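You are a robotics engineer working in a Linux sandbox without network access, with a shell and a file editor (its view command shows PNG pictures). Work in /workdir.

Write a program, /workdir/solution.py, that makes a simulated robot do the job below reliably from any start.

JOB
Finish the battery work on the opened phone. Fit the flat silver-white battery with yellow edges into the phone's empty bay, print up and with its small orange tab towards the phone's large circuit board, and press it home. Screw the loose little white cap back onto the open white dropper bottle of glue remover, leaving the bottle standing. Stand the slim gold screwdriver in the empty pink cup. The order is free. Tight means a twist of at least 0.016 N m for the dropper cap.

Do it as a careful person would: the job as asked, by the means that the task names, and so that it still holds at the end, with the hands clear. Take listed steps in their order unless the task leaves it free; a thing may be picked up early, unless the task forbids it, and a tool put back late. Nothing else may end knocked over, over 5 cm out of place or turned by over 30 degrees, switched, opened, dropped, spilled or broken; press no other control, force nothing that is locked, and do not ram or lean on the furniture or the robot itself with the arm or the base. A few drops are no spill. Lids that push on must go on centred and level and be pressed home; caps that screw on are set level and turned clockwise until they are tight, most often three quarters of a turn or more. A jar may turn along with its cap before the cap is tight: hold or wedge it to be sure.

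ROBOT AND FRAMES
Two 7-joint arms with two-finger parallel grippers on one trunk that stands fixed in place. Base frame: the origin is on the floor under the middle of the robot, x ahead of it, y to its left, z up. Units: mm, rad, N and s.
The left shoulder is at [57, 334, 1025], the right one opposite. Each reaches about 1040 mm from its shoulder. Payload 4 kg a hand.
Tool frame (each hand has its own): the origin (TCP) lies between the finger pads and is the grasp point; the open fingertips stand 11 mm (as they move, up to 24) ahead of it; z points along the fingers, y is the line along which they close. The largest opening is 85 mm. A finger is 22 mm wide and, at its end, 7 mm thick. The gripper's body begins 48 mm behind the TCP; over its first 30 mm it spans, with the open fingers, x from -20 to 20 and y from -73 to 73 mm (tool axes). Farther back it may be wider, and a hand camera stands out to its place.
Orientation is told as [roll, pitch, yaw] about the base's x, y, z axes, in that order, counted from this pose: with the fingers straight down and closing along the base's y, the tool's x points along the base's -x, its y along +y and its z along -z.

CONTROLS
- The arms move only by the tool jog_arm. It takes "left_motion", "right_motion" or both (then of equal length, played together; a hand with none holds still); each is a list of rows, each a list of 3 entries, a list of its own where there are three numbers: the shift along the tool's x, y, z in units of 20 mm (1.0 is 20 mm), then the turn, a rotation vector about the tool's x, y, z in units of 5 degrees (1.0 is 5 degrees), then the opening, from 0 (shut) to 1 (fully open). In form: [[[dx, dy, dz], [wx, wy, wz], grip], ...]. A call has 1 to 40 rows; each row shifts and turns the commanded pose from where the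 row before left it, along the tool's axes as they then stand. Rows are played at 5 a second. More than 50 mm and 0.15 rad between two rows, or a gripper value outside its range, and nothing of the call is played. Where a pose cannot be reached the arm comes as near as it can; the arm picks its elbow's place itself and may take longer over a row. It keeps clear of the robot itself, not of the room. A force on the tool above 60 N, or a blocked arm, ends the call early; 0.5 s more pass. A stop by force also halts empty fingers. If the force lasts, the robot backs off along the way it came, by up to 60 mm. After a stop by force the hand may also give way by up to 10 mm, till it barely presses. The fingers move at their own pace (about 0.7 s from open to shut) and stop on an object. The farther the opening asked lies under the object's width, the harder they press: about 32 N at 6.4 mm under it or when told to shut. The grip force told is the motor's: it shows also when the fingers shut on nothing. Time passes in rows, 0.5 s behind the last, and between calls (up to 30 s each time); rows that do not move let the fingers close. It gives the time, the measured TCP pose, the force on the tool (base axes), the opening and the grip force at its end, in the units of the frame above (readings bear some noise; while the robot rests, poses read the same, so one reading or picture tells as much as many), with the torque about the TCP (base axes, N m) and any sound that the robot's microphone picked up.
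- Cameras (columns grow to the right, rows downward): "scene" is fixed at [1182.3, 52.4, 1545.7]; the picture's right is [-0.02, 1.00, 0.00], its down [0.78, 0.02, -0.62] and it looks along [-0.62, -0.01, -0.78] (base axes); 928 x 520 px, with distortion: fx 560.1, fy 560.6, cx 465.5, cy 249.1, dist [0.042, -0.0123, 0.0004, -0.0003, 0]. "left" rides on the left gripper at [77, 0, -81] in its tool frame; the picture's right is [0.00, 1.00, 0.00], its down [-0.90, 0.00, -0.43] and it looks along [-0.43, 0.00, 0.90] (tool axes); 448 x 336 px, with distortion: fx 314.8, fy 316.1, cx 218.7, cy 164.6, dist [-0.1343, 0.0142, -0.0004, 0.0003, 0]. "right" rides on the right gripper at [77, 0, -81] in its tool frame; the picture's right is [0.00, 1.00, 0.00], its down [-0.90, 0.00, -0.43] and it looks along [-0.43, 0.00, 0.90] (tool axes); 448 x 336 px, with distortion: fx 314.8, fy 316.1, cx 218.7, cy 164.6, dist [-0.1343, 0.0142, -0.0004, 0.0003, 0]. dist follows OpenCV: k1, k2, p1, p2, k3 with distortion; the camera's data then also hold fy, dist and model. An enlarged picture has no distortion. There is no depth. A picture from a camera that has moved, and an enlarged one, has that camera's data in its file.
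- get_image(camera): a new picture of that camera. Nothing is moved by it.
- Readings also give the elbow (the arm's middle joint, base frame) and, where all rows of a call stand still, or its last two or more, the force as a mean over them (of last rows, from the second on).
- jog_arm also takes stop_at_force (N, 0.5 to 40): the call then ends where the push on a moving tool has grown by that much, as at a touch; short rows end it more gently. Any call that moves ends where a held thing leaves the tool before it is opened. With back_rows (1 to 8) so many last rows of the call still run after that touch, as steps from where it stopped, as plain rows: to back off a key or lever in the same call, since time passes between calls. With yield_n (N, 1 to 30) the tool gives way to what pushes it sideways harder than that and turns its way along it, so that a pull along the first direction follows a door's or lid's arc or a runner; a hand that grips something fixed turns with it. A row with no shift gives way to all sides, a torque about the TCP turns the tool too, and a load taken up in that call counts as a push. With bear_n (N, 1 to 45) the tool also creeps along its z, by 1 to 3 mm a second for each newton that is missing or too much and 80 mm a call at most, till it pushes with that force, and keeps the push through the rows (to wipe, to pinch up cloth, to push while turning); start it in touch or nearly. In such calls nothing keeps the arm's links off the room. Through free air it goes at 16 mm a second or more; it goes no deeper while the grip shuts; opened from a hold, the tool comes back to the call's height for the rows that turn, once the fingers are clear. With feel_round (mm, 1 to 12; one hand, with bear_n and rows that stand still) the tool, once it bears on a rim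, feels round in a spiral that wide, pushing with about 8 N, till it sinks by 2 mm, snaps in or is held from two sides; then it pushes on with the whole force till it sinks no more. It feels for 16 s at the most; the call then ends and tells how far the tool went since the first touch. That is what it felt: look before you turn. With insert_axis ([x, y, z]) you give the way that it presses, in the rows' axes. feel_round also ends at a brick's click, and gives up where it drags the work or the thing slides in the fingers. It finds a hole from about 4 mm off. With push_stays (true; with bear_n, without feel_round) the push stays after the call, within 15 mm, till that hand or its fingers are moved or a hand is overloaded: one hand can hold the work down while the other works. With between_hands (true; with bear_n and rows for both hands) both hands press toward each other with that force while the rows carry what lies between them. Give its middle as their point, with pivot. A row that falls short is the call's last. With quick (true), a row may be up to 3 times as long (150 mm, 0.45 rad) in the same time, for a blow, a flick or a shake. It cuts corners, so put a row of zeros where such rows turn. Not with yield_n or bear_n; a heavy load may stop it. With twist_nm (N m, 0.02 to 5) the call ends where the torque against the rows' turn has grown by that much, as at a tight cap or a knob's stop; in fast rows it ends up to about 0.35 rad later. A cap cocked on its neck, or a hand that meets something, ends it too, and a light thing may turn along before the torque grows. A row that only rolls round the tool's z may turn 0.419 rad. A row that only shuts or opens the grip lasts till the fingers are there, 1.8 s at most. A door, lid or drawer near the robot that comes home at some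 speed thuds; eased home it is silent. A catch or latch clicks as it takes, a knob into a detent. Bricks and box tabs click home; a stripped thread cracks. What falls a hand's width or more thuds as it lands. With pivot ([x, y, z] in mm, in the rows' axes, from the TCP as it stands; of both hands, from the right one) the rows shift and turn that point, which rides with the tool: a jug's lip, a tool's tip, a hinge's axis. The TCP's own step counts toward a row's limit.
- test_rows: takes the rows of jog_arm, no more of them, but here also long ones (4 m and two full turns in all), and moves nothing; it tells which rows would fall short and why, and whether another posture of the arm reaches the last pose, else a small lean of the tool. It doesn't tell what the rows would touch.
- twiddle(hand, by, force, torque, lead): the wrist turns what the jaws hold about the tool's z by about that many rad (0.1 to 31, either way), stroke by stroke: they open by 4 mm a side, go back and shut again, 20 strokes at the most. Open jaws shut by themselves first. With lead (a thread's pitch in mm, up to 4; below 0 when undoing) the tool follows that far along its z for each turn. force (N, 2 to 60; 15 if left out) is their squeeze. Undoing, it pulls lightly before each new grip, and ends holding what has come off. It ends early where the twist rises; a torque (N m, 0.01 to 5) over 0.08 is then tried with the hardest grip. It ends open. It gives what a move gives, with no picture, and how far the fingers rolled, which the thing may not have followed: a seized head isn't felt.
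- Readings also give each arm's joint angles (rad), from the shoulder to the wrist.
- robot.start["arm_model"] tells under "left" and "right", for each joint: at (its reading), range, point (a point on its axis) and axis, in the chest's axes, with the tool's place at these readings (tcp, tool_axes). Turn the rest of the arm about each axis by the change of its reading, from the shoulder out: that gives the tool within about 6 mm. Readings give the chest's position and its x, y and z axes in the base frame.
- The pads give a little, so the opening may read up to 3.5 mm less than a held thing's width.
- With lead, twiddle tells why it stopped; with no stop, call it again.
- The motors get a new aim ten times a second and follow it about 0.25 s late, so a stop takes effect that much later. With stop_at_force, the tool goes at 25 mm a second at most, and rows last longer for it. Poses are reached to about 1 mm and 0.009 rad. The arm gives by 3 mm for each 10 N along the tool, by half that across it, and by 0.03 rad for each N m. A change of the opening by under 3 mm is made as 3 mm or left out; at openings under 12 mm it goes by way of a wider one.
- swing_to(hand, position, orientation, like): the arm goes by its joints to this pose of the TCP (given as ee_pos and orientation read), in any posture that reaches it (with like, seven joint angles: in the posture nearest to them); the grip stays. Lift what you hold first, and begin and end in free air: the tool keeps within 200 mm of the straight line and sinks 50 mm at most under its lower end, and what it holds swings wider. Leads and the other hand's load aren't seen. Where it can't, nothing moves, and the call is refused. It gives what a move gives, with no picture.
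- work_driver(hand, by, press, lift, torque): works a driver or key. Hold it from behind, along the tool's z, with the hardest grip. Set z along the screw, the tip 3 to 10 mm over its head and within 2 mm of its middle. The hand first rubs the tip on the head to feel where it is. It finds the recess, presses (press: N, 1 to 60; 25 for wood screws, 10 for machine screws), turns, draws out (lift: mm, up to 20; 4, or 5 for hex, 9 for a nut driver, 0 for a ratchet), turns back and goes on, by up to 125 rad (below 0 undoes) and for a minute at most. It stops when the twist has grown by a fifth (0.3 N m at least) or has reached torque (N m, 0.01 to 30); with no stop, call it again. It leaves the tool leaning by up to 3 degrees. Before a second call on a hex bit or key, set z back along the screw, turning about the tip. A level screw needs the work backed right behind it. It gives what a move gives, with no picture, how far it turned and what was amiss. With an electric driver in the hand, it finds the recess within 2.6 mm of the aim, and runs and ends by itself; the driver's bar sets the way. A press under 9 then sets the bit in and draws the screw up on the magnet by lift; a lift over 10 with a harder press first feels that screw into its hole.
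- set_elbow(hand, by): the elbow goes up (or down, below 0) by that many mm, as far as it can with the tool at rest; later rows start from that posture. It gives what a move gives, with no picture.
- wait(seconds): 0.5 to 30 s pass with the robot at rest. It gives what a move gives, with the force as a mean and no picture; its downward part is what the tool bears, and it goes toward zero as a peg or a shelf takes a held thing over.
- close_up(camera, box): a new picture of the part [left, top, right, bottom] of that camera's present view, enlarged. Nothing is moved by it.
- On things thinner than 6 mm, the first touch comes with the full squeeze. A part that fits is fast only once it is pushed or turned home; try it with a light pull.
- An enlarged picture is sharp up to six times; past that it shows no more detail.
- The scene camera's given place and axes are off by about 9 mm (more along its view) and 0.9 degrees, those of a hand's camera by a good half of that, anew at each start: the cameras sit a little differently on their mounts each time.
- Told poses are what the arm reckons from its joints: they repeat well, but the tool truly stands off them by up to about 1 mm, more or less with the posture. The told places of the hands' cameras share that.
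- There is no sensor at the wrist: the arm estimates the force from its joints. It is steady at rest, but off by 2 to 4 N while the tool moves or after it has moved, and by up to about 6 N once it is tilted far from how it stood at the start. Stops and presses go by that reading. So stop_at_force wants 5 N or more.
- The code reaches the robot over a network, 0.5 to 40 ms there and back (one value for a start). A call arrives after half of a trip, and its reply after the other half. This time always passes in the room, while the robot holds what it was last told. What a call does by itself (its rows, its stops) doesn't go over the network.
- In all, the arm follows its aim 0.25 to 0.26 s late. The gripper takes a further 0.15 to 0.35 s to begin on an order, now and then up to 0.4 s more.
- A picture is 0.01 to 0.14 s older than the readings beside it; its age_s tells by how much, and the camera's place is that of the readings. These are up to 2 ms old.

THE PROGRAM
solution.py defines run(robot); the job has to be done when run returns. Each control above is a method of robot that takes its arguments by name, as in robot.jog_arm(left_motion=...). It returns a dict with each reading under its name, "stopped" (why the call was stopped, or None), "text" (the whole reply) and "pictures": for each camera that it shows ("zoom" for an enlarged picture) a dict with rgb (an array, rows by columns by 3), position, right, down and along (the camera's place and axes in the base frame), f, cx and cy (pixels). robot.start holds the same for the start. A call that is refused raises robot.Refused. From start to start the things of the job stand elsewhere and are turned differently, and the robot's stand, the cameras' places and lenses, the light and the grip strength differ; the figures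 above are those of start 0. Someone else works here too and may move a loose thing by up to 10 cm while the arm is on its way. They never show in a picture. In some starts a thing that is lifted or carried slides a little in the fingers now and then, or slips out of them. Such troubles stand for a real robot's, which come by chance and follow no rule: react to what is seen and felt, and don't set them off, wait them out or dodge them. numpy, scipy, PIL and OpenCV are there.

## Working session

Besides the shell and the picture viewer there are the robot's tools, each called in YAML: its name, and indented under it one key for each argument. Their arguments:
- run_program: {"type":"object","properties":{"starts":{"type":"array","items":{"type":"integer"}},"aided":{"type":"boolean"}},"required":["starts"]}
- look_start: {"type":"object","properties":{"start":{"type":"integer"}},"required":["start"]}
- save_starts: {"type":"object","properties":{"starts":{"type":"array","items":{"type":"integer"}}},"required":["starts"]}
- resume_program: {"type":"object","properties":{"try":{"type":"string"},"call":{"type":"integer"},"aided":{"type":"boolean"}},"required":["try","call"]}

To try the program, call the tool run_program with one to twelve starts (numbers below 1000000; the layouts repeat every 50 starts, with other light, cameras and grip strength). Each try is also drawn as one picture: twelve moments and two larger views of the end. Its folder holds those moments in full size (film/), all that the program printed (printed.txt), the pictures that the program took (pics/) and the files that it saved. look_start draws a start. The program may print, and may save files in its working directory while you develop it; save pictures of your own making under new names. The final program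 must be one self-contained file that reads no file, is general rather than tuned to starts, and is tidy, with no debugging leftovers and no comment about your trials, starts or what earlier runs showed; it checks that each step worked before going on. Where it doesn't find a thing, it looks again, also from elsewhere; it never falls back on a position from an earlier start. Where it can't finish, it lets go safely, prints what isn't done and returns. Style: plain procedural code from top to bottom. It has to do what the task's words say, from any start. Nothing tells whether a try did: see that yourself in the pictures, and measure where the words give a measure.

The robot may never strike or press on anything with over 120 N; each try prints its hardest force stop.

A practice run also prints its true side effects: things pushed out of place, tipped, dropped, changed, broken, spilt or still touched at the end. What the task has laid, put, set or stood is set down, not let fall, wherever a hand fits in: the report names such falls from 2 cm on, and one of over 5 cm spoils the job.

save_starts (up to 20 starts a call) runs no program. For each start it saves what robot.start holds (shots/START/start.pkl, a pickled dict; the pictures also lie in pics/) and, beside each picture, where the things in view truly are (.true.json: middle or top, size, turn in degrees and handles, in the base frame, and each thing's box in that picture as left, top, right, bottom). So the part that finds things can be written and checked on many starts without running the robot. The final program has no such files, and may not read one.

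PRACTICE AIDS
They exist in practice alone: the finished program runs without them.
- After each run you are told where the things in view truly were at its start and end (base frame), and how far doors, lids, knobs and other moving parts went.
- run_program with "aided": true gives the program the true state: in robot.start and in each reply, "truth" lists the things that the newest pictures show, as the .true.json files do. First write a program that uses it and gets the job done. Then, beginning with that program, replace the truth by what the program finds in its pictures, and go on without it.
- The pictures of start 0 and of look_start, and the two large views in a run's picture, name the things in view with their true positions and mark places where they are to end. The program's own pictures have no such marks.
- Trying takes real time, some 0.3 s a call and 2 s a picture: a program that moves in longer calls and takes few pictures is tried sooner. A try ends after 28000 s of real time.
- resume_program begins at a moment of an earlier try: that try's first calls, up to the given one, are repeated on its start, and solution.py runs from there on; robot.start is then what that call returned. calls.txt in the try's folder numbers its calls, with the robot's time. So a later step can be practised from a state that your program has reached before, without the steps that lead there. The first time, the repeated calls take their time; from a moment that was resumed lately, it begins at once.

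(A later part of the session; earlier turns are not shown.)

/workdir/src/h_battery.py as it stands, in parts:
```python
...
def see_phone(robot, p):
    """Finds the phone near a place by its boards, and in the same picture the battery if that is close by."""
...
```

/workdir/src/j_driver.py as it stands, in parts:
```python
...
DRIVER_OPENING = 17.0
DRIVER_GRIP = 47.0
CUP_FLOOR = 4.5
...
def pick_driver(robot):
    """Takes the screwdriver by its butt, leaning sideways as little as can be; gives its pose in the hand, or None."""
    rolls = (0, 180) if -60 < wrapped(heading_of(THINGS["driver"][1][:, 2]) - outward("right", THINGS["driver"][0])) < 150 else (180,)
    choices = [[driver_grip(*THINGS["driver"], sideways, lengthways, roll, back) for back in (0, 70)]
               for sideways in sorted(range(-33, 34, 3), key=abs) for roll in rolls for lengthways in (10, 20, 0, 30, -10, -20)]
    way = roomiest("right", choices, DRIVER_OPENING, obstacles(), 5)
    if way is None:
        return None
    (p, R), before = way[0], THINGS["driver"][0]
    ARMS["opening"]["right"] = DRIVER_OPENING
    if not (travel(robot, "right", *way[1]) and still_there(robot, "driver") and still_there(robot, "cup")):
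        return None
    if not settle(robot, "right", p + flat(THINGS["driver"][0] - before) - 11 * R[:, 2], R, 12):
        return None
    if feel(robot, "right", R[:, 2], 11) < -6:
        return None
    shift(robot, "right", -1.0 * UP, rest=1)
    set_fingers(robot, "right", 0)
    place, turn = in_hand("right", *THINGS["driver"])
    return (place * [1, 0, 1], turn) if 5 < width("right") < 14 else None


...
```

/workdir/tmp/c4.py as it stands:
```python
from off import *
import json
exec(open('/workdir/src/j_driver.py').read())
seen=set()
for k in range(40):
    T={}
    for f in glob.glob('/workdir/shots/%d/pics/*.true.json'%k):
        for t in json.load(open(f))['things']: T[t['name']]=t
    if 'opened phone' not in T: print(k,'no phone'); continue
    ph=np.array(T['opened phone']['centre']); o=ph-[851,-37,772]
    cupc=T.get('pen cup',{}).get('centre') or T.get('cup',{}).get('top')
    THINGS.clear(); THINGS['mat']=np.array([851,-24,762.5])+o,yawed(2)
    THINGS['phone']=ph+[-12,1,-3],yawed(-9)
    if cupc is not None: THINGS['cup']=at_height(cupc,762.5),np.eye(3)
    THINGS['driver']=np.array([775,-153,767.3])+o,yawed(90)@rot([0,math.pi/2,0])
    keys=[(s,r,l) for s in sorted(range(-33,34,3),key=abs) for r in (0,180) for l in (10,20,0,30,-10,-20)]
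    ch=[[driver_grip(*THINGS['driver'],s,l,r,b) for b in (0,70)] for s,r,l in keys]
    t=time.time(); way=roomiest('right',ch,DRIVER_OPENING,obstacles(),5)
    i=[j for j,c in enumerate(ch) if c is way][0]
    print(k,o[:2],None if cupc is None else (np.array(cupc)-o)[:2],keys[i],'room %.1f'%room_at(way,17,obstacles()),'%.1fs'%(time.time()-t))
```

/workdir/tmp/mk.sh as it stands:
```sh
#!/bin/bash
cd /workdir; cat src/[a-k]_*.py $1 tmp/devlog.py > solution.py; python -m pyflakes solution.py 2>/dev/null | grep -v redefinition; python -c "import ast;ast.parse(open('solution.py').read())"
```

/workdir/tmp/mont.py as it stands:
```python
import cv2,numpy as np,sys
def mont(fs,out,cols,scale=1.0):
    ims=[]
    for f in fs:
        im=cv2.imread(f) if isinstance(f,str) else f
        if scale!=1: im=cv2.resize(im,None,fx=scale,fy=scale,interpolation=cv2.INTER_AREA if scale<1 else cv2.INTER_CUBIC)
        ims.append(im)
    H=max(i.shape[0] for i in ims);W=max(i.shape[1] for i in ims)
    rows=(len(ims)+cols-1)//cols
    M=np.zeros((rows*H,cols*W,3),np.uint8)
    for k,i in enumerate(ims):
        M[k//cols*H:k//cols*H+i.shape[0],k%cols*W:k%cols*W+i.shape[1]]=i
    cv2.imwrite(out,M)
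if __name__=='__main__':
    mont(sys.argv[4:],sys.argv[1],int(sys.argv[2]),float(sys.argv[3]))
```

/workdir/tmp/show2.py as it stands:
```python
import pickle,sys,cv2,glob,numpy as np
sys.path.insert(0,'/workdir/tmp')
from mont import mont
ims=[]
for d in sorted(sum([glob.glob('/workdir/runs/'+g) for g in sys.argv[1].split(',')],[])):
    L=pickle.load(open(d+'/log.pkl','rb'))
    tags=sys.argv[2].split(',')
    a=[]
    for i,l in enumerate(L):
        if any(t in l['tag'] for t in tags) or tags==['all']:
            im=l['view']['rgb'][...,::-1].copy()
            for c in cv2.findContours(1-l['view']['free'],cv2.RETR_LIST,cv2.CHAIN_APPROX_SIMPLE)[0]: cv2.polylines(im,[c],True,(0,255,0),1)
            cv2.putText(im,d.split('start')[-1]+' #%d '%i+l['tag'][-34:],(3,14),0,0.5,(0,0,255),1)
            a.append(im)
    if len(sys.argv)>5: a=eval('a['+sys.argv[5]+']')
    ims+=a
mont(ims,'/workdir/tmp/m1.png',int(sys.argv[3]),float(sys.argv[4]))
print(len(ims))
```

View /workdir/tmp/m1.png

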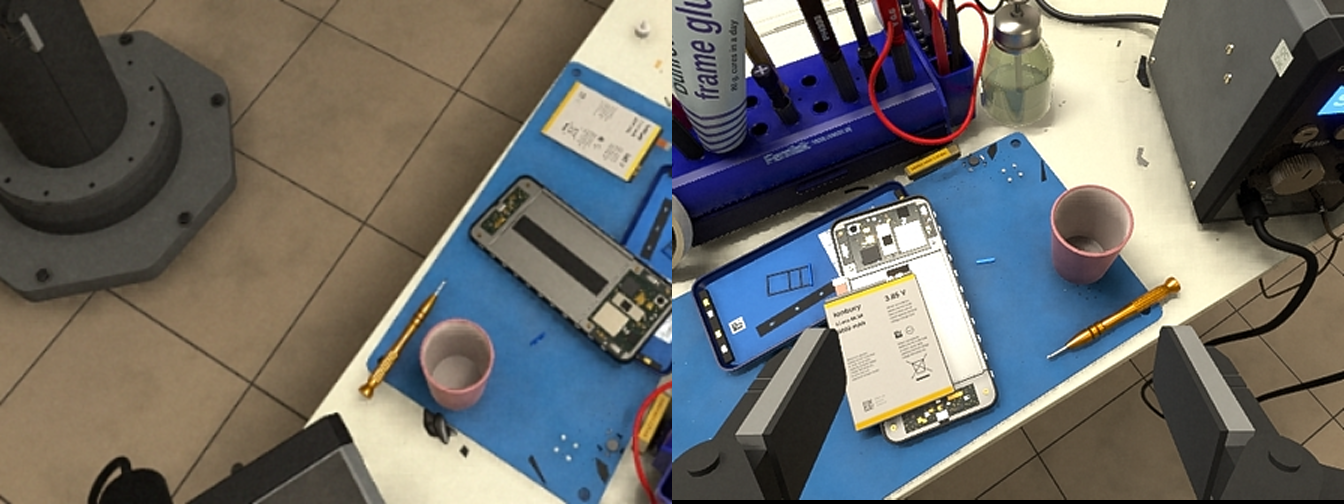

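```bash
cd /workdir/tmp; sed -i 's/DRIVER_GRIP = 47.0/DRIVER_GRIP = 50.0/; s/(10, 20, 0, 30, -10, -20)/(4, 0, 12, 24, -12)/' ../src/j_driver.py; sed -i 's/(10,20,0,30,-10,-20)/(4,0,12,24,-12)/' c4.py; python c4.py | cut -d']' -f3 | cut -d'r' -f1 | sort | uniq -c; cd ..; tmp/mk.sh
```

```text
     23  (-12, 0, 0) 
      6  (-15, 0, 0) 
      7  (-6, 0, 0) 
      2  (-9, 0, 0) 
      2  (0, 0, 0) 
```

run_program:
  starts: [1,3,4,6]
  aided: true

```text
start 1: the program ran to its end; ended at 1261 s after 876 calls; force stops 0; side effects: none; picture: runs/025_start1/film.png
truly, at the start (base frame, mm): opened phone middle [851.0, -37.0, 772.0], turned -99.0 degrees; glue remover bottle middle [864.0, 225.0, 779.0], turned 62.0 degrees; precision screwdriver middle [775.0, -153.0, 767.0], turned 0.0 degrees; cup top [825.0, -160.0, 767.0], turned -90.0 degrees; temperature down key middle [793.0, -273.0, 868.0], slid to -0.0 (shut 0.0, open 2.0); temperature up key middle [783.0, -295.0, 868.0], slid to -0.0 (shut 0.0, open 2.0); air flow dial middle [783.0, -282.0, 834.0], turned to 120.0 degrees (shut 0.0, open 240.0); hot air handpiece middle [780.0, -389.0, 854.0], turned -108.0 degrees; pen cup middle [825.0, -160.0, 793.0], turned -90.0 degrees; charging port board middle [782.0, -26.0, 768.0], turned -99.0 degrees; glue wad middle [831.0, -194.0, 763.0], turned -91.0 degrees; near clamp screw middle [786.0, 293.0, 772.0], turned to -0.0 degrees (shut -3240.0, open 3240.0); hot air station middle [838.0, -351.0, 843.0], turned -114.0 degrees; volume key middle [858.0, -100.0, 764.0], turned -90.0 degrees; dropper cap middle [790.0, 200.0, 770.0], turned -90.0 degrees; earthing lead middle [744.0, -350.0, 701.0]
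truly, at the end (base frame, mm): opened phone middle [851.0, -38.0, 772.0], turned -100.0 degrees; glue remover bottle middle [855.0, 228.0, 779.0], turned 97.0 degrees; precision screwdriver middle [816.0, -198.0, 767.0], turned -152.0 degrees; cup top [825.0, -160.0, 767.0], turned -90.0 degrees; warm preset key middle [770.0, -324.0, 868.0], slid to -0.0 (shut 0.0, open 2.0); hot air handpiece middle [780.0, -389.0, 854.0], turned -108.0 degrees; near clamp screw middle [786.0, 293.0, 772.0], turned to -0.0 degrees (shut -3240.0, open 3240.0); temperature up key middle [783.0, -295.0, 868.0], slid to -0.0 (shut 0.0, open 2.0); station power switch middle [768.0, -323.0, 829.0], turned to 12.0 degrees (shut -12.0, open 12.0); dropper cap middle [855.0, 228.0, 809.0], turned -27.0 degrees; tape scrap middle [819.0, 177.0, 760.0], turned -90.0 degrees; air flow dial middle [783.0, -282.0, 834.0], turned to 120.0 degrees (shut 0.0, open 240.0); near holder jaw middle [834.0, 299.0, 776.0], slid to 0.0 (shut -18.0, open 18.0); hot air station middle [838.0, -351.0, 843.0], turned -114.0 degrees; charging port board middle [782.0, -27.0, 768.0], turned -100.0 degrees; board holder middle [868.0, 315.0, 770.0], turned -83.0 degrees
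truly, parts that move: temperature down key slides from 0 (shut) to 2 (open) mm: -0 at the start, -0 to -0 on the way, -0 at the end; temperature up key slides from 0 (shut) to 2 (open) mm: -0 at the start, -0 to -0 on the way, -0 at the end; air flow dial turns from 0 (shut) to 240 (open) degrees: 120 at the start, 120 to 120 on the way, 120 at the end; near clamp screw turns from -3240 (shut) to 3240 (open) degrees: -0 at the start, -0 to -0 on the way, -0 at the end; near holder jaw slides from -18 (shut) to 18 (open) mm: 0 at the start, 0 to 0 on the way, 0 at the end; far holder jaw slides from -18 (shut) to 18 (open) mm: 0 at the start, 0 to 0 on the way, 0 at the end; far clamp screw turns from -3240 (shut) to 3240 (open) degrees: 0 at the start, 0 to 0 on the way, 0 at the end; pump dish slides from 0 (shut) to 7 (open) mm: -0 at the start, -0 to -0 on the way, -0 at the end

start 3: the program ran to its end; ended at 461 s after 313 calls; force stops 0; side effects: none; picture: runs/025_start3/film.png
truly, at the start (base frame, mm): opened phone middle [901.0, -87.0, 772.0], turned -99.0 degrees; glue remover bottle middle [909.0, 174.0, 779.0], turned 43.0 degrees; precision screwdriver middle [825.0, -203.0, 767.0], turned 0.0 degrees; cup top [875.0, -210.0, 767.0], turned -90.0 degrees; warm preset key middle [820.0, -374.0, 868.0], slid to -0.0 (shut 0.0, open 2.0); temperature up key middle [833.0, -345.0, 868.0], slid to -0.0 (shut 0.0, open 2.0); temperature down key middle [843.0, -323.0, 868.0], slid to -0.0 (shut 0.0, open 2.0); air flow dial middle [833.0, -332.0, 834.0], turned to 120.0 degrees (shut 0.0, open 240.0); station power switch middle [818.0, -373.0, 829.0], turned to 12.0 degrees (shut -12.0, open 12.0); hot air handpiece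 middle [830.0, -439.0, 854.0], turned -108.0 degrees
truly, at the end (base frame, mm): opened phone middle [901.0, -86.0, 772.0], turned -98.0 degrees; glue remover bottle middle [902.0, 159.0, 779.0], turned -74.0 degrees; precision screwdriver middle [886.0, -208.0, 813.0], turned 109.0 degrees; cup top [875.0, -210.0, 767.0], turned -90.0 degrees; warm preset key middle [820.0, -374.0, 868.0], slid to -0.0 (shut 0.0, open 2.0); near clamp screw middle [836.0, 243.0, 772.0], turned to -0.0 degrees (shut -3240.0, open 3240.0); hot air handpiece middle [830.0, -439.0, 854.0], turned -108.0 degrees; temperature up key middle [833.0, -345.0, 868.0], slid to -0.0 (shut 0.0, open 2.0); station power switch middle [818.0, -373.0, 829.0], turned to 12.0 degrees (shut -12.0, open 12.0); temperature down key middle [843.0, -323.0, 868.0], slid to -0.0 (shut 0.0, open 2.0); air flow dial middle [833.0, -332.0, 834.0], turned to 120.0 degrees (shut 0.0, open 240.0); dropper cap middle [902.0, 159.0, 809.0], turned -179.0 degrees; near holder jaw middle [884.0, 249.0, 776.0], slid to 0.0 (shut -18.0, open 18.0); ribbon cable middle [825.0, 390.0, 761.0], turned 0.0 degrees; board holder middle [918.0, 265.0, 770.0], turned -83.0 degrees; board cover middle [870.0, 390.0, 761.0], turned -90.0 degrees
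truly, parts that move: warm preset key slides from 0 (shut) to 2 (open) mm: -0 at the start, -0 to -0 on the way, -0 at the end; temperature up key slides from 0 (shut) to 2 (open) mm: -0 at the start, -0 to -0 on the way, -0 at the end; temperature down key slides from 0 (shut) to 2 (open) mm: -0 at the start, -0 to -0 on the way, -0 at the end; air flow dial turns from 0 (shut) to 240 (open) degrees: 120 at the start, 120 to 120 on the way, 120 at the end; station power switch turns from -12 (shut) to 12 (open) degrees: 12 at the start, 12 to 12 on the way, 12 at the end; near clamp screw turns from -3240 (shut) to 3240 (open) degrees: -0 at the start, -0 to -0 on the way, -0 at the end; near holder jaw slides from -18 (shut) to 18 (open) mm: 0 at the start, 0 to 0 on the way, 0 at the end; far holder jaw slides from -18 (shut) to 18 (open) mm: 0 at the start, 0 to 0 on the way, 0 at the end

start 4: the program ran to its end; ended at 741 s after 501 calls; force stops 0; side effects: none; picture: runs/025_start4/film.png
truly, at the start (base frame, mm): opened phone middle [851.0, -37.0, 772.0], turned -99.0 degrees; glue remover bottle middle [848.0, 195.0, 779.0], turned 31.0 degrees; precision screwdriver middle [775.0, -153.0, 767.0], turned 0.0 degrees; cup top [825.0, -160.0, 767.0], turned -90.0 degrees; warm preset key middle [770.0, -324.0, 868.0], slid to -0.0 (shut 0.0, open 2.0); temperature up key middle [783.0, -294.0, 868.0], slid to -0.0 (shut 0.0, open 2.0); air flow dial middle [784.0, -282.0, 834.0], turned to 120.0 degrees (shut 0.0, open 240.0); station power switch middle [768.0, -323.0, 829.0], turned to 12.0 degrees (shut -12.0, open 12.0); hot air handpiece middle [780.0, -388.0, 854.0], turned -108.0 degrees; pen cup middle [825.0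, -160.0, 793.0], turned -90.0 degrees; charging port board middle [782.0, -26.0, 768.0], turned -99.0 degrees; glue wad middle [831.0, -193.0, 763.0], turned -91.0 degrees; hot air station middle [838.0, -351.0, 843.0], turned -114.0 degrees; earthing lead middle [744.0, -350.0, 701.0]; rubber scrap middle [856.0, -196.0, 761.0], turned -90.0 degrees; volume key middle [858.0, -100.0, 764.0], turned -90.0 degrees
truly, at the end (base frame, mm): opened phone middle [849.0, -36.0, 772.0], turned -98.0 degrees; glue remover bottle middle [835.0, 202.0, 779.0], turned -155.0 degrees; precision screwdriver middle [836.0, -159.0, 813.0], turned 110.0 degrees; cup top [825.0, -160.0, 767.0], turned -90.0 degrees; warm preset key middle [770.0, -324.0, 868.0], slid to -0.0 (shut 0.0, open 2.0); hot air handpiece middle [780.0, -388.0, 854.0], turned -108.0 degrees; dropper cap middle [835.0, 202.0, 809.0], turned 110.0 degrees; near clamp screw middle [786.0, 293.0, 772.0], turned to -0.0 degrees (shut -3240.0, open 3240.0); temperature up key middle [783.0, -294.0, 868.0], slid to -0.0 (shut 0.0, open 2.0); station power switch middle [768.0, -323.0, 829.0], turned to 12.0 degrees (shut -12.0, open 12.0); tape scrap middle [819.0, 177.0, 760.0], turned -90.0 degrees; air flow dial middle [784.0, -282.0, 834.0], turned to 120.0 degrees (shut 0.0, open 240.0); near holder jaw middle [834.0, 300.0, 776.0], slid to 0.0 (shut -18.0, open 18.0); charging port board middle [780.0, -26.0, 768.0], turned -98.0 degrees; hot air station middle [838.0, -351.0, 843.0], turned -114.0 degrees; board holder middle [867.0, 315.0, 770.0], turned -83.0 degrees
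truly, parts that move: warm preset key slides from 0 (shut) to 2 (open) mm: -0 at the start, -0 to -0 on the way, -0 at the end; temperature up key slides from 0 (shut) to 2 (open) mm: -0 at the start, -0 to -0 on the way, -0 at the end; air flow dial turns from 0 (shut) to 240 (open) degrees: 120 at the start, 120 to 120 on the way, 120 at the end; station power switch turns from -12 (shut) to 12 (open) degrees: 12 at the start, 12 to 12 on the way, 12 at the end; near clamp screw turns from -3240 (shut) to 3240 (open) degrees: -0 at the start, -0 to -0 on the way, -0 at the end; near holder jaw slides from -18 (shut) to 18 (open) mm: 0 at the start, 0 to 0 on the way, 0 at the end; far holder jaw slides from -18 (shut) to 18 (open) mm: 0 at the start, 0 to 0 on the way, 0 at the end; temperature down key slides from 0 (shut) to 2 (open) mm: -0 at the start, -0 to -0 on the way, -0 at the end

start 6: the program ran to its end; ended at 838 s after 539 calls; force stops 0; side effects: none; picture: runs/025_start6/film.png
truly, at the start (base frame, mm): opened phone middle [801.0, -37.0, 772.0], turned -99.0 degrees; glue remover bottle middle [791.0, 182.0, 779.0], turned 77.0 degrees; precision screwdriver middle [725.0, -153.0, 767.0], turned 0.0 degrees; cup top [775.0, -160.0, 767.0], turned -90.0 degrees; warm preset key middle [720.0, -324.0, 868.0], slid to -0.0 (shut 0.0, open 2.0); temperature up key middle [733.0, -295.0, 868.0], slid to -0.0 (shut 0.0, open 2.0); temperature down key middle [743.0, -273.0, 868.0], slid to -0.0 (shut 0.0, open 2.0); hot air handpiece middle [730.0, -389.0, 854.0], turned -108.0 degrees; station power switch middle [718.0, -323.0, 829.0], turned to 12.0 degrees (shut -12.0, open 12.0); air flow dial middle [733.0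, -282.0, 834.0], turned to 120.0 degrees (shut 0.0, open 240.0); hot air station middle [788.0, -351.0, 843.0], turned -114.0 degrees; pen cup middle [775.0, -160.0, 793.0], turned -90.0 degrees; earthing lead middle [694.0, -350.0, 701.0]; glue wad middle [781.0, -194.0, 763.0], turned -91.0 degrees; charging port board middle [732.0, -26.0, 768.0], turned -99.0 degrees; steel bracket middle [828.0, -258.0, 760.0], turned -90.0 degrees
truly, at the end (base frame, mm): opened phone middle [801.0, -36.0, 772.0], turned -99.0 degrees; glue remover bottle middle [780.0, 187.0, 779.0], turned 178.0 degrees; precision screwdriver middle [785.0, -158.0, 813.0], turned 129.0 degrees; cup top [775.0, -160.0, 767.0], turned -90.0 degrees; warm preset key middle [720.0, -324.0, 868.0], slid to -0.0 (shut 0.0, open 2.0); dropper cap middle [780.0, 187.0, 809.0], turned 36.0 degrees; hot air handpiece middle [730.0, -389.0, 854.0], turned -108.0 degrees; temperature up key middle [733.0, -295.0, 868.0], slid to -0.0 (shut 0.0, open 2.0); near clamp screw middle [736.0, 293.0, 772.0], turned to -0.0 degrees (shut -3240.0, open 3240.0); station power switch middle [718.0, -323.0, 829.0], turned to 12.0 degrees (shut -12.0, open 12.0); tape scrap middle [768.0, 177.0, 760.0], turned -90.0 degrees; near holder jaw middle [784.0, 299.0, 776.0], slid to 0.0 (shut -18.0, open 18.0); air flow dial middle [733.0, -282.0, 834.0], turned to 120.0 degrees (shut 0.0, open 240.0); hot air station middle [788.0, -351.0, 843.0], turned -114.0 degrees; board holder middle [818.0, 315.0, 770.0], turned -83.0 degrees; foam scrap middle [847.0, 148.0, 761.0], turned -90.0 degrees
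truly, parts that move: warm preset key slides from 0 (shut) to 2 (open) mm: -0 at the start, -0 to -0 on the way, -0 at the end; temperature up key slides from 0 (shut) to 2 (open) mm: -0 at the start, -0 to -0 on the way, -0 at the end; temperature down key slides from 0 (shut) to 2 (open) mm: -0 at the start, -0 to -0 on the way, -0 at the end; station power switch turns from -12 (shut) to 12 (open) degrees: 12 at the start, 12 to 12 on the way, 12 at the end; air flow dial turns from 0 (shut) to 240 (open) degrees: 120 at the start, 120 to 120 on the way, 120 at the end; near clamp screw turns from -3240 (shut) to 3240 (open) degrees: -0 at the start, -0 to -0 on the way, -0 at the end; near holder jaw slides from -18 (shut) to 18 (open) mm: 0 at the start, 0 to 0 on the way, 0 at the end; far holder jaw slides from -18 (shut) to 18 (open) mm: 0 at the start, 0 to 0 on the way, 0 at the end
```

```bash
cd /workdir; cat > tmp/b.sh <<'E'
#!/bin/bash
# very brief view of runs
for r in "$@"; do echo "=== $r"; cat /workdir/runs/$r/out.txt | grep -v -E "^ *(tile|> |confirm .* True|fit (fingers|mat)|fit_mount|locate .* True|still_there .* True|see_phone.* True|screw_stroke|best|survey)" | grep -v "t None" | sed -E 's/ +/ /g; s/\[ /[/g; s/-0\. /0 /g; s/\.0([], ])/\1/g; s/TRUTH/T/' | cut -c1-${W:-125}; done
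E
chmod +x tmp/b.sh; tmp/b.sh 025_start1
```

```text
=== 025_start1
 T battery [817, 85, 765] -90 0 t 3.1
 fit finger 7 ([-3.34 -3.77 9.43] E[0.3 0 -0.4] 0.89) #6
 seat_offset -> (122.32 8.63) t 84.6
 feel -0.8 True went [-0.6 0.6 -6.2] heel [810.9 85.3 762.6] F [0.9, 0.8, 0.3]
 width 62.8 tool ([811.2 85.3 784.6] E[-179.4 -33.3 -0.3])
 pick_battery -> ([-10.63 0. 14.88] E[180. -36. 0.]) t 108.0
 T battery [817, 86, 787] -90 0 t 108.0
 T battery [844, -36, 787] -99 6 t 109.5
 fit board 1 ([838.76 -34.51 769.39] E[0.1 -2.7 -9.7] 0.47) #28
 lay_battery -> False t 112.7
 T battery [819, 86, 787] -91 0 t 112.7
 T battery [818, 86, 771] -90 0 t 116.0
 T battery [819, 85, 765] -90 0 t 117.3
 feel -0.2 True went [0.6 -0.3 -5.8] heel [813. 85.6 763. ] F [-0.7, 0.2, -0.2]
 put_back -> None t 120.5
 carry_battery -> None t 120.5
 seat_offset -> (122.68 8.41) t 133.0
 feel 0.2 True went [-1. 0.1 -7.2] heel [812.8 85.6 762.4] F [-0.9, 1.2, 1.2]
 width 62.8 tool ([812.5 85.4 784.2] E[179.8 -32.7 0.2])
 pick_battery -> ([-10.17 0 14.54] E[180. -36. 0.]) t 155.9
 T battery [820, 86, 787] -90 0 t 155.9
 T battery [844, -36, 788] -99 6 t 157.4
 fit board 1 ([838.75 -34.56 769.73] E[0.1 -2.6 -9.6] 0.44) #33
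 lay_battery -> False t 160.6
 T battery [824, 83, 765] -90 0 t 160.6
 STOPPED: stopped in row 12 (left hand): the held thing left the tool; the commanded pose is now the measured 163.5
 MOVE FAILED left ([812.5 85.4 806.5] E[179.8 -32.7 0.2]) at ([811.9 83.8 807.6] E[-179.9 -32.7 -0.1]) [0.36 1.06 -0.09 1.06 
 travel left -> False t 163.5
 put_back -> None t 163.5
 carry_battery -> None t 163.5
 seat_offset -> (119.33 9.00) t 174.9
 feel -1.1 True went [-0.2 -0.7 -5.9] heel [818.6 82.8 762.8] F [0.4, 0, 0.3]
 width 62.8 tool ([817. 83.1 784.8] E[180. -33.8 0.1])
 pick_battery -> ([-10.15 0 15.49] E[180. -36. 0.]) t 197.6
 T battery [824, 83, 787] -90 0 t 197.6
 T battery [844, -35, 788] -99 5 t 199.1
 fit board 1 ([839.15 -33.81 769.68] E[0.2 -2.6 -9.4] 0.41) #38
 lay_battery -> False t 202.1
 T battery [823, 83, 787] -90 0 t 202.1
 T battery [824, 83, 771] -90 0 t 205.2
 T battery [824, 83, 765] -90 0 t 206.7
 feel 0.5 True went [0.3 0. -6.5] heel [818.5 83.3 763.2] F [-1.8, 2.4, 1.6]
 put_back -> None t 209.8
 carry_battery -> None t 209.8
 seat_offset -> (119.43 9.07) t 223.4
 feel -0.5 True went [-0.3 0.9 -6.5] heel [818.5 84. 762.9] F [0.4, -0.3, 1.2]
 width 62.8 tool ([818. 83.7 785.8] E[-179.7 -33.2 0.4])
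 pick_battery -> ([-10.84 0. 15.68] E[180. -36. 0.]) t 246.3
 T battery [824, 83, 785] -90 0 t 246.3
 T battery [843, -35, 787] -100 6 t 247.9
 fit board 1 ([838.87 -33.9 769.72] E[0.2 -2.7 -9.4] 0.44) #43
 lay_battery -> False t 250.8
 T battery [824, 83, 787] -90 0 t 250.8
 T battery [824, 84, 771] -90 1 t 253.9
 T battery [824, 84, 765] -90 0 t 255.4
 feel -0.4 True went [0.3 -0.3 -5.6] heel [819. 83.9 764.4] F [0.6, 0, 1.6]
 put_back -> None t 258.4
 carry_battery -> None t 258.4
 seat_offset -> (120.08 8.91) t 271.5
 feel -0.7 True went [-0.3 0.4 -6.3] heel [818.8 84. 762.9] F [2, 1.3, 0.9]
 width 62.8 tool ([818.3 83.9 785.2] E[179.7 -33. 0.7])
 pick_battery -> ([-10.91 0. 15.21] E[180. -36. 0.]) t 290.8
 T battery [824, 84, 787] -90 0 t 290.8
 T battery [844, -36, 787] -100 6 t 292.3
 fit board 1 ([839.02 -33.99 769.7 ] E[0.2 -2.6 -9.3] 0.33) #48
 lay_battery -> False t 295.3
 T battery [824, 83, 786] -90 0 t 295.3
 T battery [824, 84, 771] -90 0 t 298.4
 T battery [824, 84, 765] -90 0 t 299.7
 feel -0.5 True went [0.6 -0.2 -5.5] heel [819.4 84.2 763.8] F [-0.2, 0.3, 1.8]
 put_back -> None t 302.6
 carry_battery -> None t 302.6
 seat_offset -> (120.47 8.84) t 315.6
 feel -0.7 True went [-0.3 0.7 -6.3] heel [818.9 84.7 762.7] F [-0.1, 0.7, 1.4]
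 width 62.8 tool ([816.9 83.9 785.1] E[-179.8 -33.1 0.1])
 pick_battery -> ([-9.67 0 16.04] E[180. -36. 0.]) t 336.0
 T battery [825, 84, 786] -90 0 t 336.0
 T battery [835, 21, 775] -95 8 t 337.5
 STOPPED: stopped in row 7 (left hand): the held thing left the tool; the commanded pose is now the measured o 339.3
 MOVE FAILED left ([834.67 -34.02 806.66] E[-179.7 -38.6 -9.2]) at ([828.3 3.2 806.4] E[-179.6 -36.7 -6.2]) [0.88 1.39 1.29 0
 travel left -> False t 339.3
 lay_battery -> False t 339.3
 put_back -> None t 339.3
 carry_battery -> None t 339.3
 seat_offset -> (56.75 3.75) t 350.2
 seat_offset -> (56.75 3.75) t 350.2
 feel 3.8 True went [-0.3 -0.9 -10.8] heel [829.1 21.4 767.5] F [0.6, 0.7, 2.9]
 width 62.8 tool ([826.9 23.6 791.1] E[170.7 -37.8 0.5])
 pick_battery -> ([-8.75 0 13.31] E[180. -36. 0.]) t 374.0
 T battery [836, 20, 788] -95 9 t 374.0
 T battery [844, -35, 787] -99 4 t 375.3
 fit board 1 ([839.64 -32.97 770.15] E[0.2 -2.4 -9.4] 0.40) #57
 lay_battery -> False t 377.3
 T battery [835, 21, 788] -95 9 t 377.3
 T battery [836, 21, 781] -95 9 t 379.4
 T battery [836, 20, 774] -96 9 t 380.5
 feel 0.3 True went [-0.5 -0.6 -6.3] heel [829.8 20. 769.9] F [-0.8, 0.9, 0.9]
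 put_back -> None t 384.0
 carry_battery -> None t 384.0
 seat_offset -> (55.86 3.36) t 396.2
 seat_offset -> (55.86 3.36) t 396.2
 feel 4.5 True went [-0.6 -0.9 -11.5] heel [829.8 19.7 767.6] F [-0.3, 1.2, 1.7]
 width 62.8 tool ([828.2 22.1 791. ] E[170.8 -35.8 0.2])
 pick_battery -> ([-8.44 0 12.66] E[180. -36. 0.]) t 420.4
 T battery [836, 19, 787] -96 9 t 420.4
 T battery [841, -9, 777] -97 4 t 421.8
 STOPPED: stopped in row 5 (left hand): the held thing left the tool; the commanded pose is now the measured o 423.3
 MOVE FAILED left ([835.67 -33.72 803.38] E[-179.9 -38.8 -8.8]) at ([834.8 -25.3 803.7] E[178.7 -38.5 -7.5]) [0.89 1.44 1.38 
 travel left -> False t 423.3
 lay_battery -> False t 423.3
 put_back -> None t 423.3
 carry_battery -> None t 423.3
 seat_offset -> (26.81 1.74) t 433.8
 seat_offset -> (26.54 1.84) t 433.8
 feel 3.1 True went [-0.1 0.6 -10.1] heel [835.8 -8.2 770.8] F [0.3, 0.7, 1.9]
 width 62.8 tool ([834.1 -9. 793.5] E[-177.3 -38. -8.5])
 pick_battery -> ([-9.2 0 12.49] E[180. -36. 0.]) t 457.4
 T battery [841, -9, 787] -97 4 t 457.4
 T battery [844, -36, 788] -99 5 t 458.7
 fit board 1 ([839.26 -33.64 769.85] E[0.2 -2.8 -9. ] 0.41) #66
 lay_battery -> False t 460.3
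 T battery [841, -9, 789] -97 4 t 460.3
 T battery [841, -10, 783] -97 4 t 462.0
 T battery [841, -10, 777] -97 4 t 463.1
 feel -0.2 True went [-0.3 0.8 -5.8] heel [836.4 -8.5 772.2] F [-0.1, -0.2, 1.5]
 put_back -> None t 466.1
 carry_battery -> None t 466.1
 seat_offset -> (25.71 1.36) t 478.2
 seat_offset -> (25.83 1.52) t 478.2
 feel 3.4 True went [-0.8 0.8 -10.4] heel [834.9 -9.1 770.7] F [0, 0.6, 1.2]
 width 62.8 tool ([833.5 -9.4 794.2] E[-177.5 -36.2 -8.1])
 pick_battery -> ([-8.92 0 13.28] E[180. -36. 0.]) t 502.8
 T battery [841, -10, 786] -97 4 t 502.8
 T battery [844, -35, 787] -100 7 t 504.1
 fit board 1 ([839.24 -33.12 769.64] E[0.1 -3. -9.3] 0.31) #71
 lay_battery -> False t 505.6
 T battery [841, -10, 789] -97 4 t 505.6
 T battery [841, -10, 783] -97 4 t 507.3
 T battery [840, -9, 777] -97 4 t 508.4
 feel -0.2 True went [-0.5 0.2 -5.8] heel [835.1 -8.4 773.1] F [-1, 1.9, 0.5]
 put_back -> None t 511.7
 carry_battery -> None t 511.7
 seat_offset -> (26.18 1.35) t 523.6
 seat_offset -> (26.14 1.53) t 523.6
 feel 3.1 True went [-0.5 0.7 -10.1] heel [834.9 -8. 770.5] F [0, 1.2, 1.7]
 width 62.8 tool ([832.4 -8.2 793.5] E[-177.6 -37.2 -8.6])
 pick_battery -> ([-8.19 0. 13.36] E[180. -36. 0.]) t 543.9
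 T battery [841, -9, 788] -97 4 t 543.9
 T battery [843, -35, 787] -98 5 t 545.2
 fit board 1 ([839.38 -33.23 769.64] E[0.2 -2.8 -9.3] 0.42) #76
 lay_battery -> False t 546.8
 T battery [841, -10, 789] -97 4 t 546.8
 T battery [840, -8, 783] -97 4 t 548.4
 T battery [840, -8, 777] -97 4 t 549.6
 feel 0.5 True went [0.1 0.5 -6.5] heel [834.4 -6.9 772.1] F [0.1, 0.7, 1.1]
 put_back -> None t 553.4
 carry_battery -> None t 553.4
 seat_offset -> (27.86 2.02) t 565.4
 seat_offset -> (28.02 2.14) t 565.4
 feel 2.7 True went [-0.5 -0.6 -9.7] heel [834. -7.4 771. ] F [-0.9, 1.4, 2.6]
 width 62.8 tool ([831.9 -7.1 793.3] E[-177.4 -37.8 -8.1])
 pick_battery -> ([-8.68 0. 12.98] E[180. -36. 0.]) t 586.0
 T battery [840, -8, 788] -97 4 t 586.0
 T battery [845, -35, 787] -99 4 t 587.3
 fit board 1 ([839.45 -33.53 770.09] E[0.1 -2.5 -9.4] 0.41) #81
 lay_battery -> False t 588.9
 T battery [839, -7, 789] -97 4 t 588.9
 T battery [841, -8, 783] -97 4 t 590.5
 T battery [840, -7, 777] -97 4 t 591.7
 feel -0.4 True went [-0.4 1.2 -5.6] heel [834.7 -5.8 771.9] F [-0.9, 0.6, 0.8]
 put_back -> None t 594.9
 carry_battery -> None t 594.9
 seat_offset -> (27.58 2.01) t 606.9
 seat_offset -> (27.87 2.00) t 606.9
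 feel 2.2 True went [0.3 -0.4 -9.2] heel [835.3 -7.1 771.1] F [-0.3, 1.7, 1.1]
 width 62.8 tool ([832.3 -6.9 793.1] E[-177.4 -38.6 -8.6])
 pick_battery -> ([-8.35 0 12.92] E[180. -36. 0.]) t 630.5
 T battery [841, -7, 788] -97 4 t 630.5
 T battery [843, -24, 777] -97 4 t 631.8
 STOPPED: stopped in row 5 (left hand): the held thing left the tool; the commanded pose is now the measured o 633.0
 MOVE FAILED left ([836.02 -33.71 803.72] E[-179.9 -38.6 -8.9]) at ([836.9 -34.1 804.5] E[-179.8 -38.7 -8.8]) [0.88 1.66 1.94
 travel left -> False t 633.0
 lay_battery -> False t 633.0
 put_back -> None t 633.0
 carry_battery -> None t 633.0
 seat_offset -> (11.67 0.92) t 643.3
 seat_offset -> (12.09 1.51) t 643.3
 feel -0.6 True went [-0.5 0.2 -6.4] heel [837.1 -23.4 778.4] F [-0.1, 1.6, 0.5]
 T battery [846, -31, 775] -99 6 t 659.3
 slide_battery -> None t 663.1
fit_battery -> False t 667.0
The battery is not home in the phone.
 feel -0.5 True went [0.7 0. -3.5] heel [790.4 200.1 759.6] F [0.1, -0.3, 0.3]
 width 13.2 tool ([782.3 201.7 787.5] E[179.8 -39.6 -9.8])
 pick_cap -> ([-11.62 0. 26.65] 40.00) t 712.0
 T cap [791, 200, 783] -89 0 t 712.0
 T cap [833, 215, 817] -62 1 t 713.2
 T cap [865, 225, 816] -62 1 t 715.1
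 T cap [864, 225, 811] -62 1 t 722.9
 feel -0.4 True went [0.1 0.1 -6.3] heel [863.1 225. 802. ] F [-0.2, 2.2, 1.3]
 set_cap_on -> True t 726.4
 T bottle [863, 222, 779] 53 0 t 746.5
 T cap [863, 222, 810] -161 0 t 750.7
 T bottle [862, 225, 779] 52 1 t 807.8
 T cap [862, 225, 809] 49 1 t 807.8
 T bottle [859, 226, 779] -70 0 t 903.3
 T cap [859, 226, 809] 166 1 t 903.3
 screw_cap -> True t 910.3
 fit cap 1 ([858.87 226.57 798.32] E[-0.1 0. 0 ] 0.69) #106
 cap_height -> 39.25 t 917.4
 T bottle [857, 228, 779] 148 0 t 970.3
 T cap [857, 228, 809] 23 1 t 970.3
 T bottle [854, 228, 779] 98 0 t 990.5
 T cap [854, 228, 809] -27 1 t 990.5
 screw_cap -> True t 997.3
 fit cap 1 ([855.31 228.51 797.99] E[0.1 0. 0. ] 0.66) #111
 cap_height -> 38.92 t 1007.6
 tighten_cap -> True t 1007.6
close_bottle -> True t 1007.6
 feel -1.6 True went [2.9 0.4 -9. ] heel [775.1 -213.6 763.7] F [0.3, -0.7, 1.1]
 width 11.6 tool ([768.6 -202.3 786.5] E[164.9 0.3 89.8])
 pick_driver -> ([49.89 0. 20.42] E[-92.4 -74.9 -87.2]) t 1059.0
 T driver [782, -174, 767] -2 90 t 1059.0
 STOPPED: stopped in row 7 (right hand): the held thing left the tool; the commanded pose is now the measured 1060.8
 MOVE FAILED right ([768.6 -202.3 852.55] E[164.9 0.3 89.8]) at ([769.1 -203. 851.7] E[164.9 0.3 89.8]) [0.2 0.97 0. 0.96 0.0
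 stand_driver -> False t 1060.8
 put_back -> None t 1060.8
 driver_in_cup -> False t 1077.0
 feel -1.6 True went [1.1 -2.1 -9.1] heel [780.3 -234.8 766.8] F [-0.1, -0.2, 1.1]
 width 10.8 tool ([777. -218.5 787.5] E[170.9 11.8 85.9])
 pick_driver -> ([49.07 0. 11.29] E[-144.7 -74.8 -36.4]) t 1111.5
 T driver [782, -174, 832] -2 91 t 1111.5
 T driver [816, -198, 767] -152 92 t 1113.7
 HEARD thud 1115.2
 STOPPED: stopped in row 5 (right hand): the held thing left the tool; the commanded pose is now the measured 1115.2
 MOVE FAILED right ([846.1 -155. 931.32] E[-180. 77.3 -167.5]) at ([812.8 -219.2 874.9] E[159.9 24.3 102.6]) [0.36 1.02 0.11 
 stand_driver -> False t 1115.2
 put_back -> None t 1115.2
 driver_in_cup -> False t 1128.6
 confirm driver -> False t 1138.6
 roomiest right ((([841.05 -243.83 783.78] E[180. -4. 117.4]) ([843.29 -248.17 853.61] E[180. -4. 117.4])) (([840.39 -242.56 
 pick_driver -> None t 1149.8
 roomiest right ((([840.84 -244.19 783.79] E[180. -4. 117.2]) ([843.07 -248.54 853.62] E[180. -4. 117.2])) (([840.19 -242.92 
 pick_driver -> None t 1168.4
 roomiest right ((([840.35 -244.32 783.82] E[180. -4. 116.8]) ([842.55 -248.68 853.65] E[180. -4. 116.8])) (([839.71 -243.05 
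 pick_driver -> None t 1186.4
 roomiest right ((([840.48 -244.49 783.79] E[180. -4. 116.8]) ([842.68 -248.85 853.62] E[180. -4. 116.8])) (([839.83 -243.21 
 pick_driver -> None t 1204.4
 roomiest right ((([840.96 -243.88 783.72] E[180. -4. 117.3]) ([843.2 -248.22 853.55] E[180. -4. 117.3])) (([840.3 -242.61 78
 pick_driver -> None t 1222.3
 roomiest right ((([840.73 -244.46 783.81] E[180. -4. 116.8]) ([842.93 -248.82 853.64] E[180. -4. 116.8])) (([840.09 -243.18 
 pick_driver -> None t 1240.4
put_driver_away -> False t 1246.2
The screwdriver does not stand in the cup.
END 1260.5 calls 876 pics 156 real 1927
 phone [851, -38, 772] -100 4
 bottle [855, 228, 779] 97 0
 driver [816, -198, 767] -152 92
 cup [825, -160, 793] -90 0
 cap [855, 228, 809] -27 0
 battery [846, -33, 775] -99 6
```

```bash
cd /workdir; tmp/b.sh 025_start3 025_start4 025_start6 | grep -v -E "^ (T (battery|cap|bottle)|fit finger|width|feel|put_back|carry_b|MOVE|travel)" | cut -c1-100; python tmp/show2.py 025_start1,025_start4,025_start6 lay_battery 3 1.0 '[:2]' 2>/dev/null || python tmp/show2.py 025_start1,025_start4,025_start6 lay_battery 3 1.0 ':2'
```

```text
=== 025_start3
 T cup [875, -210, 793] -90 0 t 19.4
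 seat_offset -> (122.75 8.84) t 84.4
 pick_battery -> ([-10.09 0. 16.66] E[180. -45. 0.]) t 102.9
 fit board 1 ([889.71 -85.01 771.82] E[0.4 -3.6 -9.6] 0.90) #28
 lay_battery -> True t 112.8
 seat_offset -> (1.12 0.60) t 124.6
 seat_offset -> (1.24 0.70) t 124.6
 HEARD snap 145.8
 press_battery -> None t 145.8
 seat_offset -> (0.42 0.52) t 159.7
 seat_offset -> (1.01 0.61) t 159.7
fit_battery -> True t 159.7
 pick_cap -> ([-11.76 0. 26.61] 40.00) t 192.8
 set_cap_on -> True t 206.6
 screw_cap -> True t 380.1
 fit cap 1 ([901.22 161. 800.25] E[0 0. -0.] 0.68) #53
 cap_height -> 38.92 t 387.1
 tighten_cap -> True t 387.1
close_bottle -> True t 387.1
 pick_driver -> ([49.84 0. 17.8 ] E[-92.7 -78. -86.8]) t 426.6
 T driver [825, -203, 833] -1 91 t 426.6
 T driver [898, -208, 884] 108 25 t 428.8
 T driver [886, -210, 819] 108 25 t 434.9
 T driver [886, -208, 813] 109 31 t 437.7
 stand_driver -> True t 441.9
 driver_in_cup -> True t 454.1
put_driver_away -> True t 454.1
END 461 calls 313 pics 64 real 716
 phone [901, -86, 772] -98 4
 bottle [902, 159, 779] -74 0
 driver [886, -208, 813] 109 31
 cap [902, 159, 809] -179 0
 battery [894, -85, 773] -99 4
 cup [875, -210, 793] -90 0
=== 025_start4
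 confirm cap -> False t 64.0
 seat_offset -> (122.44 8.81) t 88.8
 pick_battery -> ([-10.14 0 15.51] E[180. -36. 0.]) t 111.7
 fit board 1 ([838.48 -35.39 769.4 ] E[0.4 -2.8 -9.7] 0.61) #30
 lay_battery -> True t 127.0
 seat_offset -> (0.60 0.44) t 139.2
 seat_offset -> (1.09 0.46) t 139.2
 HEARD snap 157.6
 press_battery -> None t 157.6
 seat_offset -> (0.86 0.35) t 168.0
 seat_offset -> (0.99 0.32) t 168.0
fit_battery -> True t 168.0
 pick_cap -> ([-11.97 0 26.41] 40.00) t 201.7
 set_cap_on -> True t 215.8
 screw_cap -> True t 396.3
 fit cap 1 ([843.36 197.14 798.26] E[-0.1 0.1 0 ] 0.76) #54
 cap_height -> 39.37 t 403.4
 screw_cap -> True t 479.2
 fit cap 1 ([840.03 200.53 798.23] E[0.1 0. 0. ] 0.77) #59
 cap_height -> 39.34 t 486.4
 screw_cap -> True t 568.8
 fit cap 1 ([836.92 201.27 798.28] E[-0.1 0. 0 ] 0.75) #64
 cap_height -> 39.40 t 575.5
 screw_cap -> True t 649.3
 fit cap 1 ([835.23 201.7 798.11] E[0.1 0. 0. ] 0.76) #69
 cap_height -> 39.22 t 655.9
 tighten_cap -> False t 655.9
close_bottle -> False t 655.9
The cap is not tight on the bottle.
 pick_driver -> ([50.02 0. 20.42] E[-91.8 -75.1 -87.8]) t 704.5
 T driver [775, -154, 833] -2 90 t 704.5
 T driver [847, -155, 880] 125 21 t 706.7
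 T driver [849, -162, 877] 125 21 t 711.4
 T driver [837, -164, 817] 125 21 t 712.8
 T driver [836, -159, 813] 110 31 t 716.7
 stand_driver -> True t 721.5
 driver_in_cup -> True t 734.2
put_driver_away -> True t 734.2
END 740.8 calls 501 pics 80 real 1166
 phone [849, -36, 772] -98 4
 bottle [835, 202, 779] -155 0
 driver [836, -159, 813] 110 31
 cup [825, -160, 793] -90 0
 cap [835, 202, 809] 110 0
 battery [842, -35, 773] -99 4
=== 025_start6
 seat_offset -> (121.66 8.74) t 81.8
 pick_battery -> ([-10.12 0. 14.59] E[180. -36. 0.]) t 104.8
 fit board 1 ([788.77 -33.74 768.42] E[0.4 -3.2 -9.6] 0.52) #27
 lay_battery -> False t 109.4
 seat_offset -> (122.04 8.50) t 129.7
 pick_battery -> ([-11.15 0. 15.73] E[180. -36. 0.]) t 152.0
 fit board 1 ([788.95 -33.64 768.35] E[0.4 -3.3 -9.9] 0.54) #32
 lay_battery -> False t 156.7
 seat_offset -> (121.98 8.35) t 177.2
 pick_battery -> ([-10.11 0 14.95] E[180. -36. 0.]) t 198.0
 fit board 1 ([788.71 -33.71 768.21] E[0.4 -3.4 -9.9] 0.57) #37
 lay_battery -> True t 207.3
 seat_offset -> (0.69 0.07) t 220.3
 seat_offset -> (0.91 0.16) t 220.3
 HEARD snap 233.0
 press_battery -> None t 233.0
 seat_offset -> (0.48 0.08) t 244.7
 seat_offset -> (0.96 0.12) t 244.7
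fit_battery -> True t 244.7
 pick_cap -> ([-12.46 0. 27.09] 40.00) t 286.6
 set_cap_on -> True t 295.0
 screw_cap -> True t 467.0
 fit cap 1 ([787.43 184.12 797.21] E[-0.1 0.1 0 ] 0.72) #61
 cap_height -> 39.25 t 477.5
 screw_cap -> True t 553.9
 fit cap 1 ([785.85 184.66 797.13] E[0.1 0. 0. ] 0.74) #66
 cap_height -> 39.17 t 562.9
 screw_cap -> True t 641.2
 fit cap 1 ([781.01 185.94 797.3 ] E[-0.1 0.1 0 ] 0.70) #71
 cap_height -> 39.34 t 650.1
 screw_cap -> True t 730.4
 fit cap 1 ([779.12 186.47 797.29] E[0.1 0. 0. ] 0.73) #76
 cap_height -> 39.33 t 740.2
 tighten_cap -> False t 740.2
close_bottle -> False t 740.2
The cap is not tight on the bottle.
 pick_driver -> ([49.98 0. 21.84] E[-92.1 -72.4 -87.6]) t 789.9
 T driver [723, -153, 834] -2 90 t 789.9
 T driver [799, -154, 880] 125 16 t 792.0
 T driver [787, -157, 818] 125 17 t 798.4
 T driver [785, -158, 813] 129 32 t 801.1
 stand_driver -> True t 805.5
 driver_in_cup -> True t 831.3
put_driver_away -> True t 831.3
END 837.7 calls 539 pics 87 real 1250
 phone [801, -36, 772] -99 4
 bottle [780, 187, 779] 178 0
 driver [785, -158, 813] 129 32
 cup [775, -160, 793] -90 0
 cap [780, 187, 809] 36 0
 battery [794, -35, 773] -99 4
5
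```

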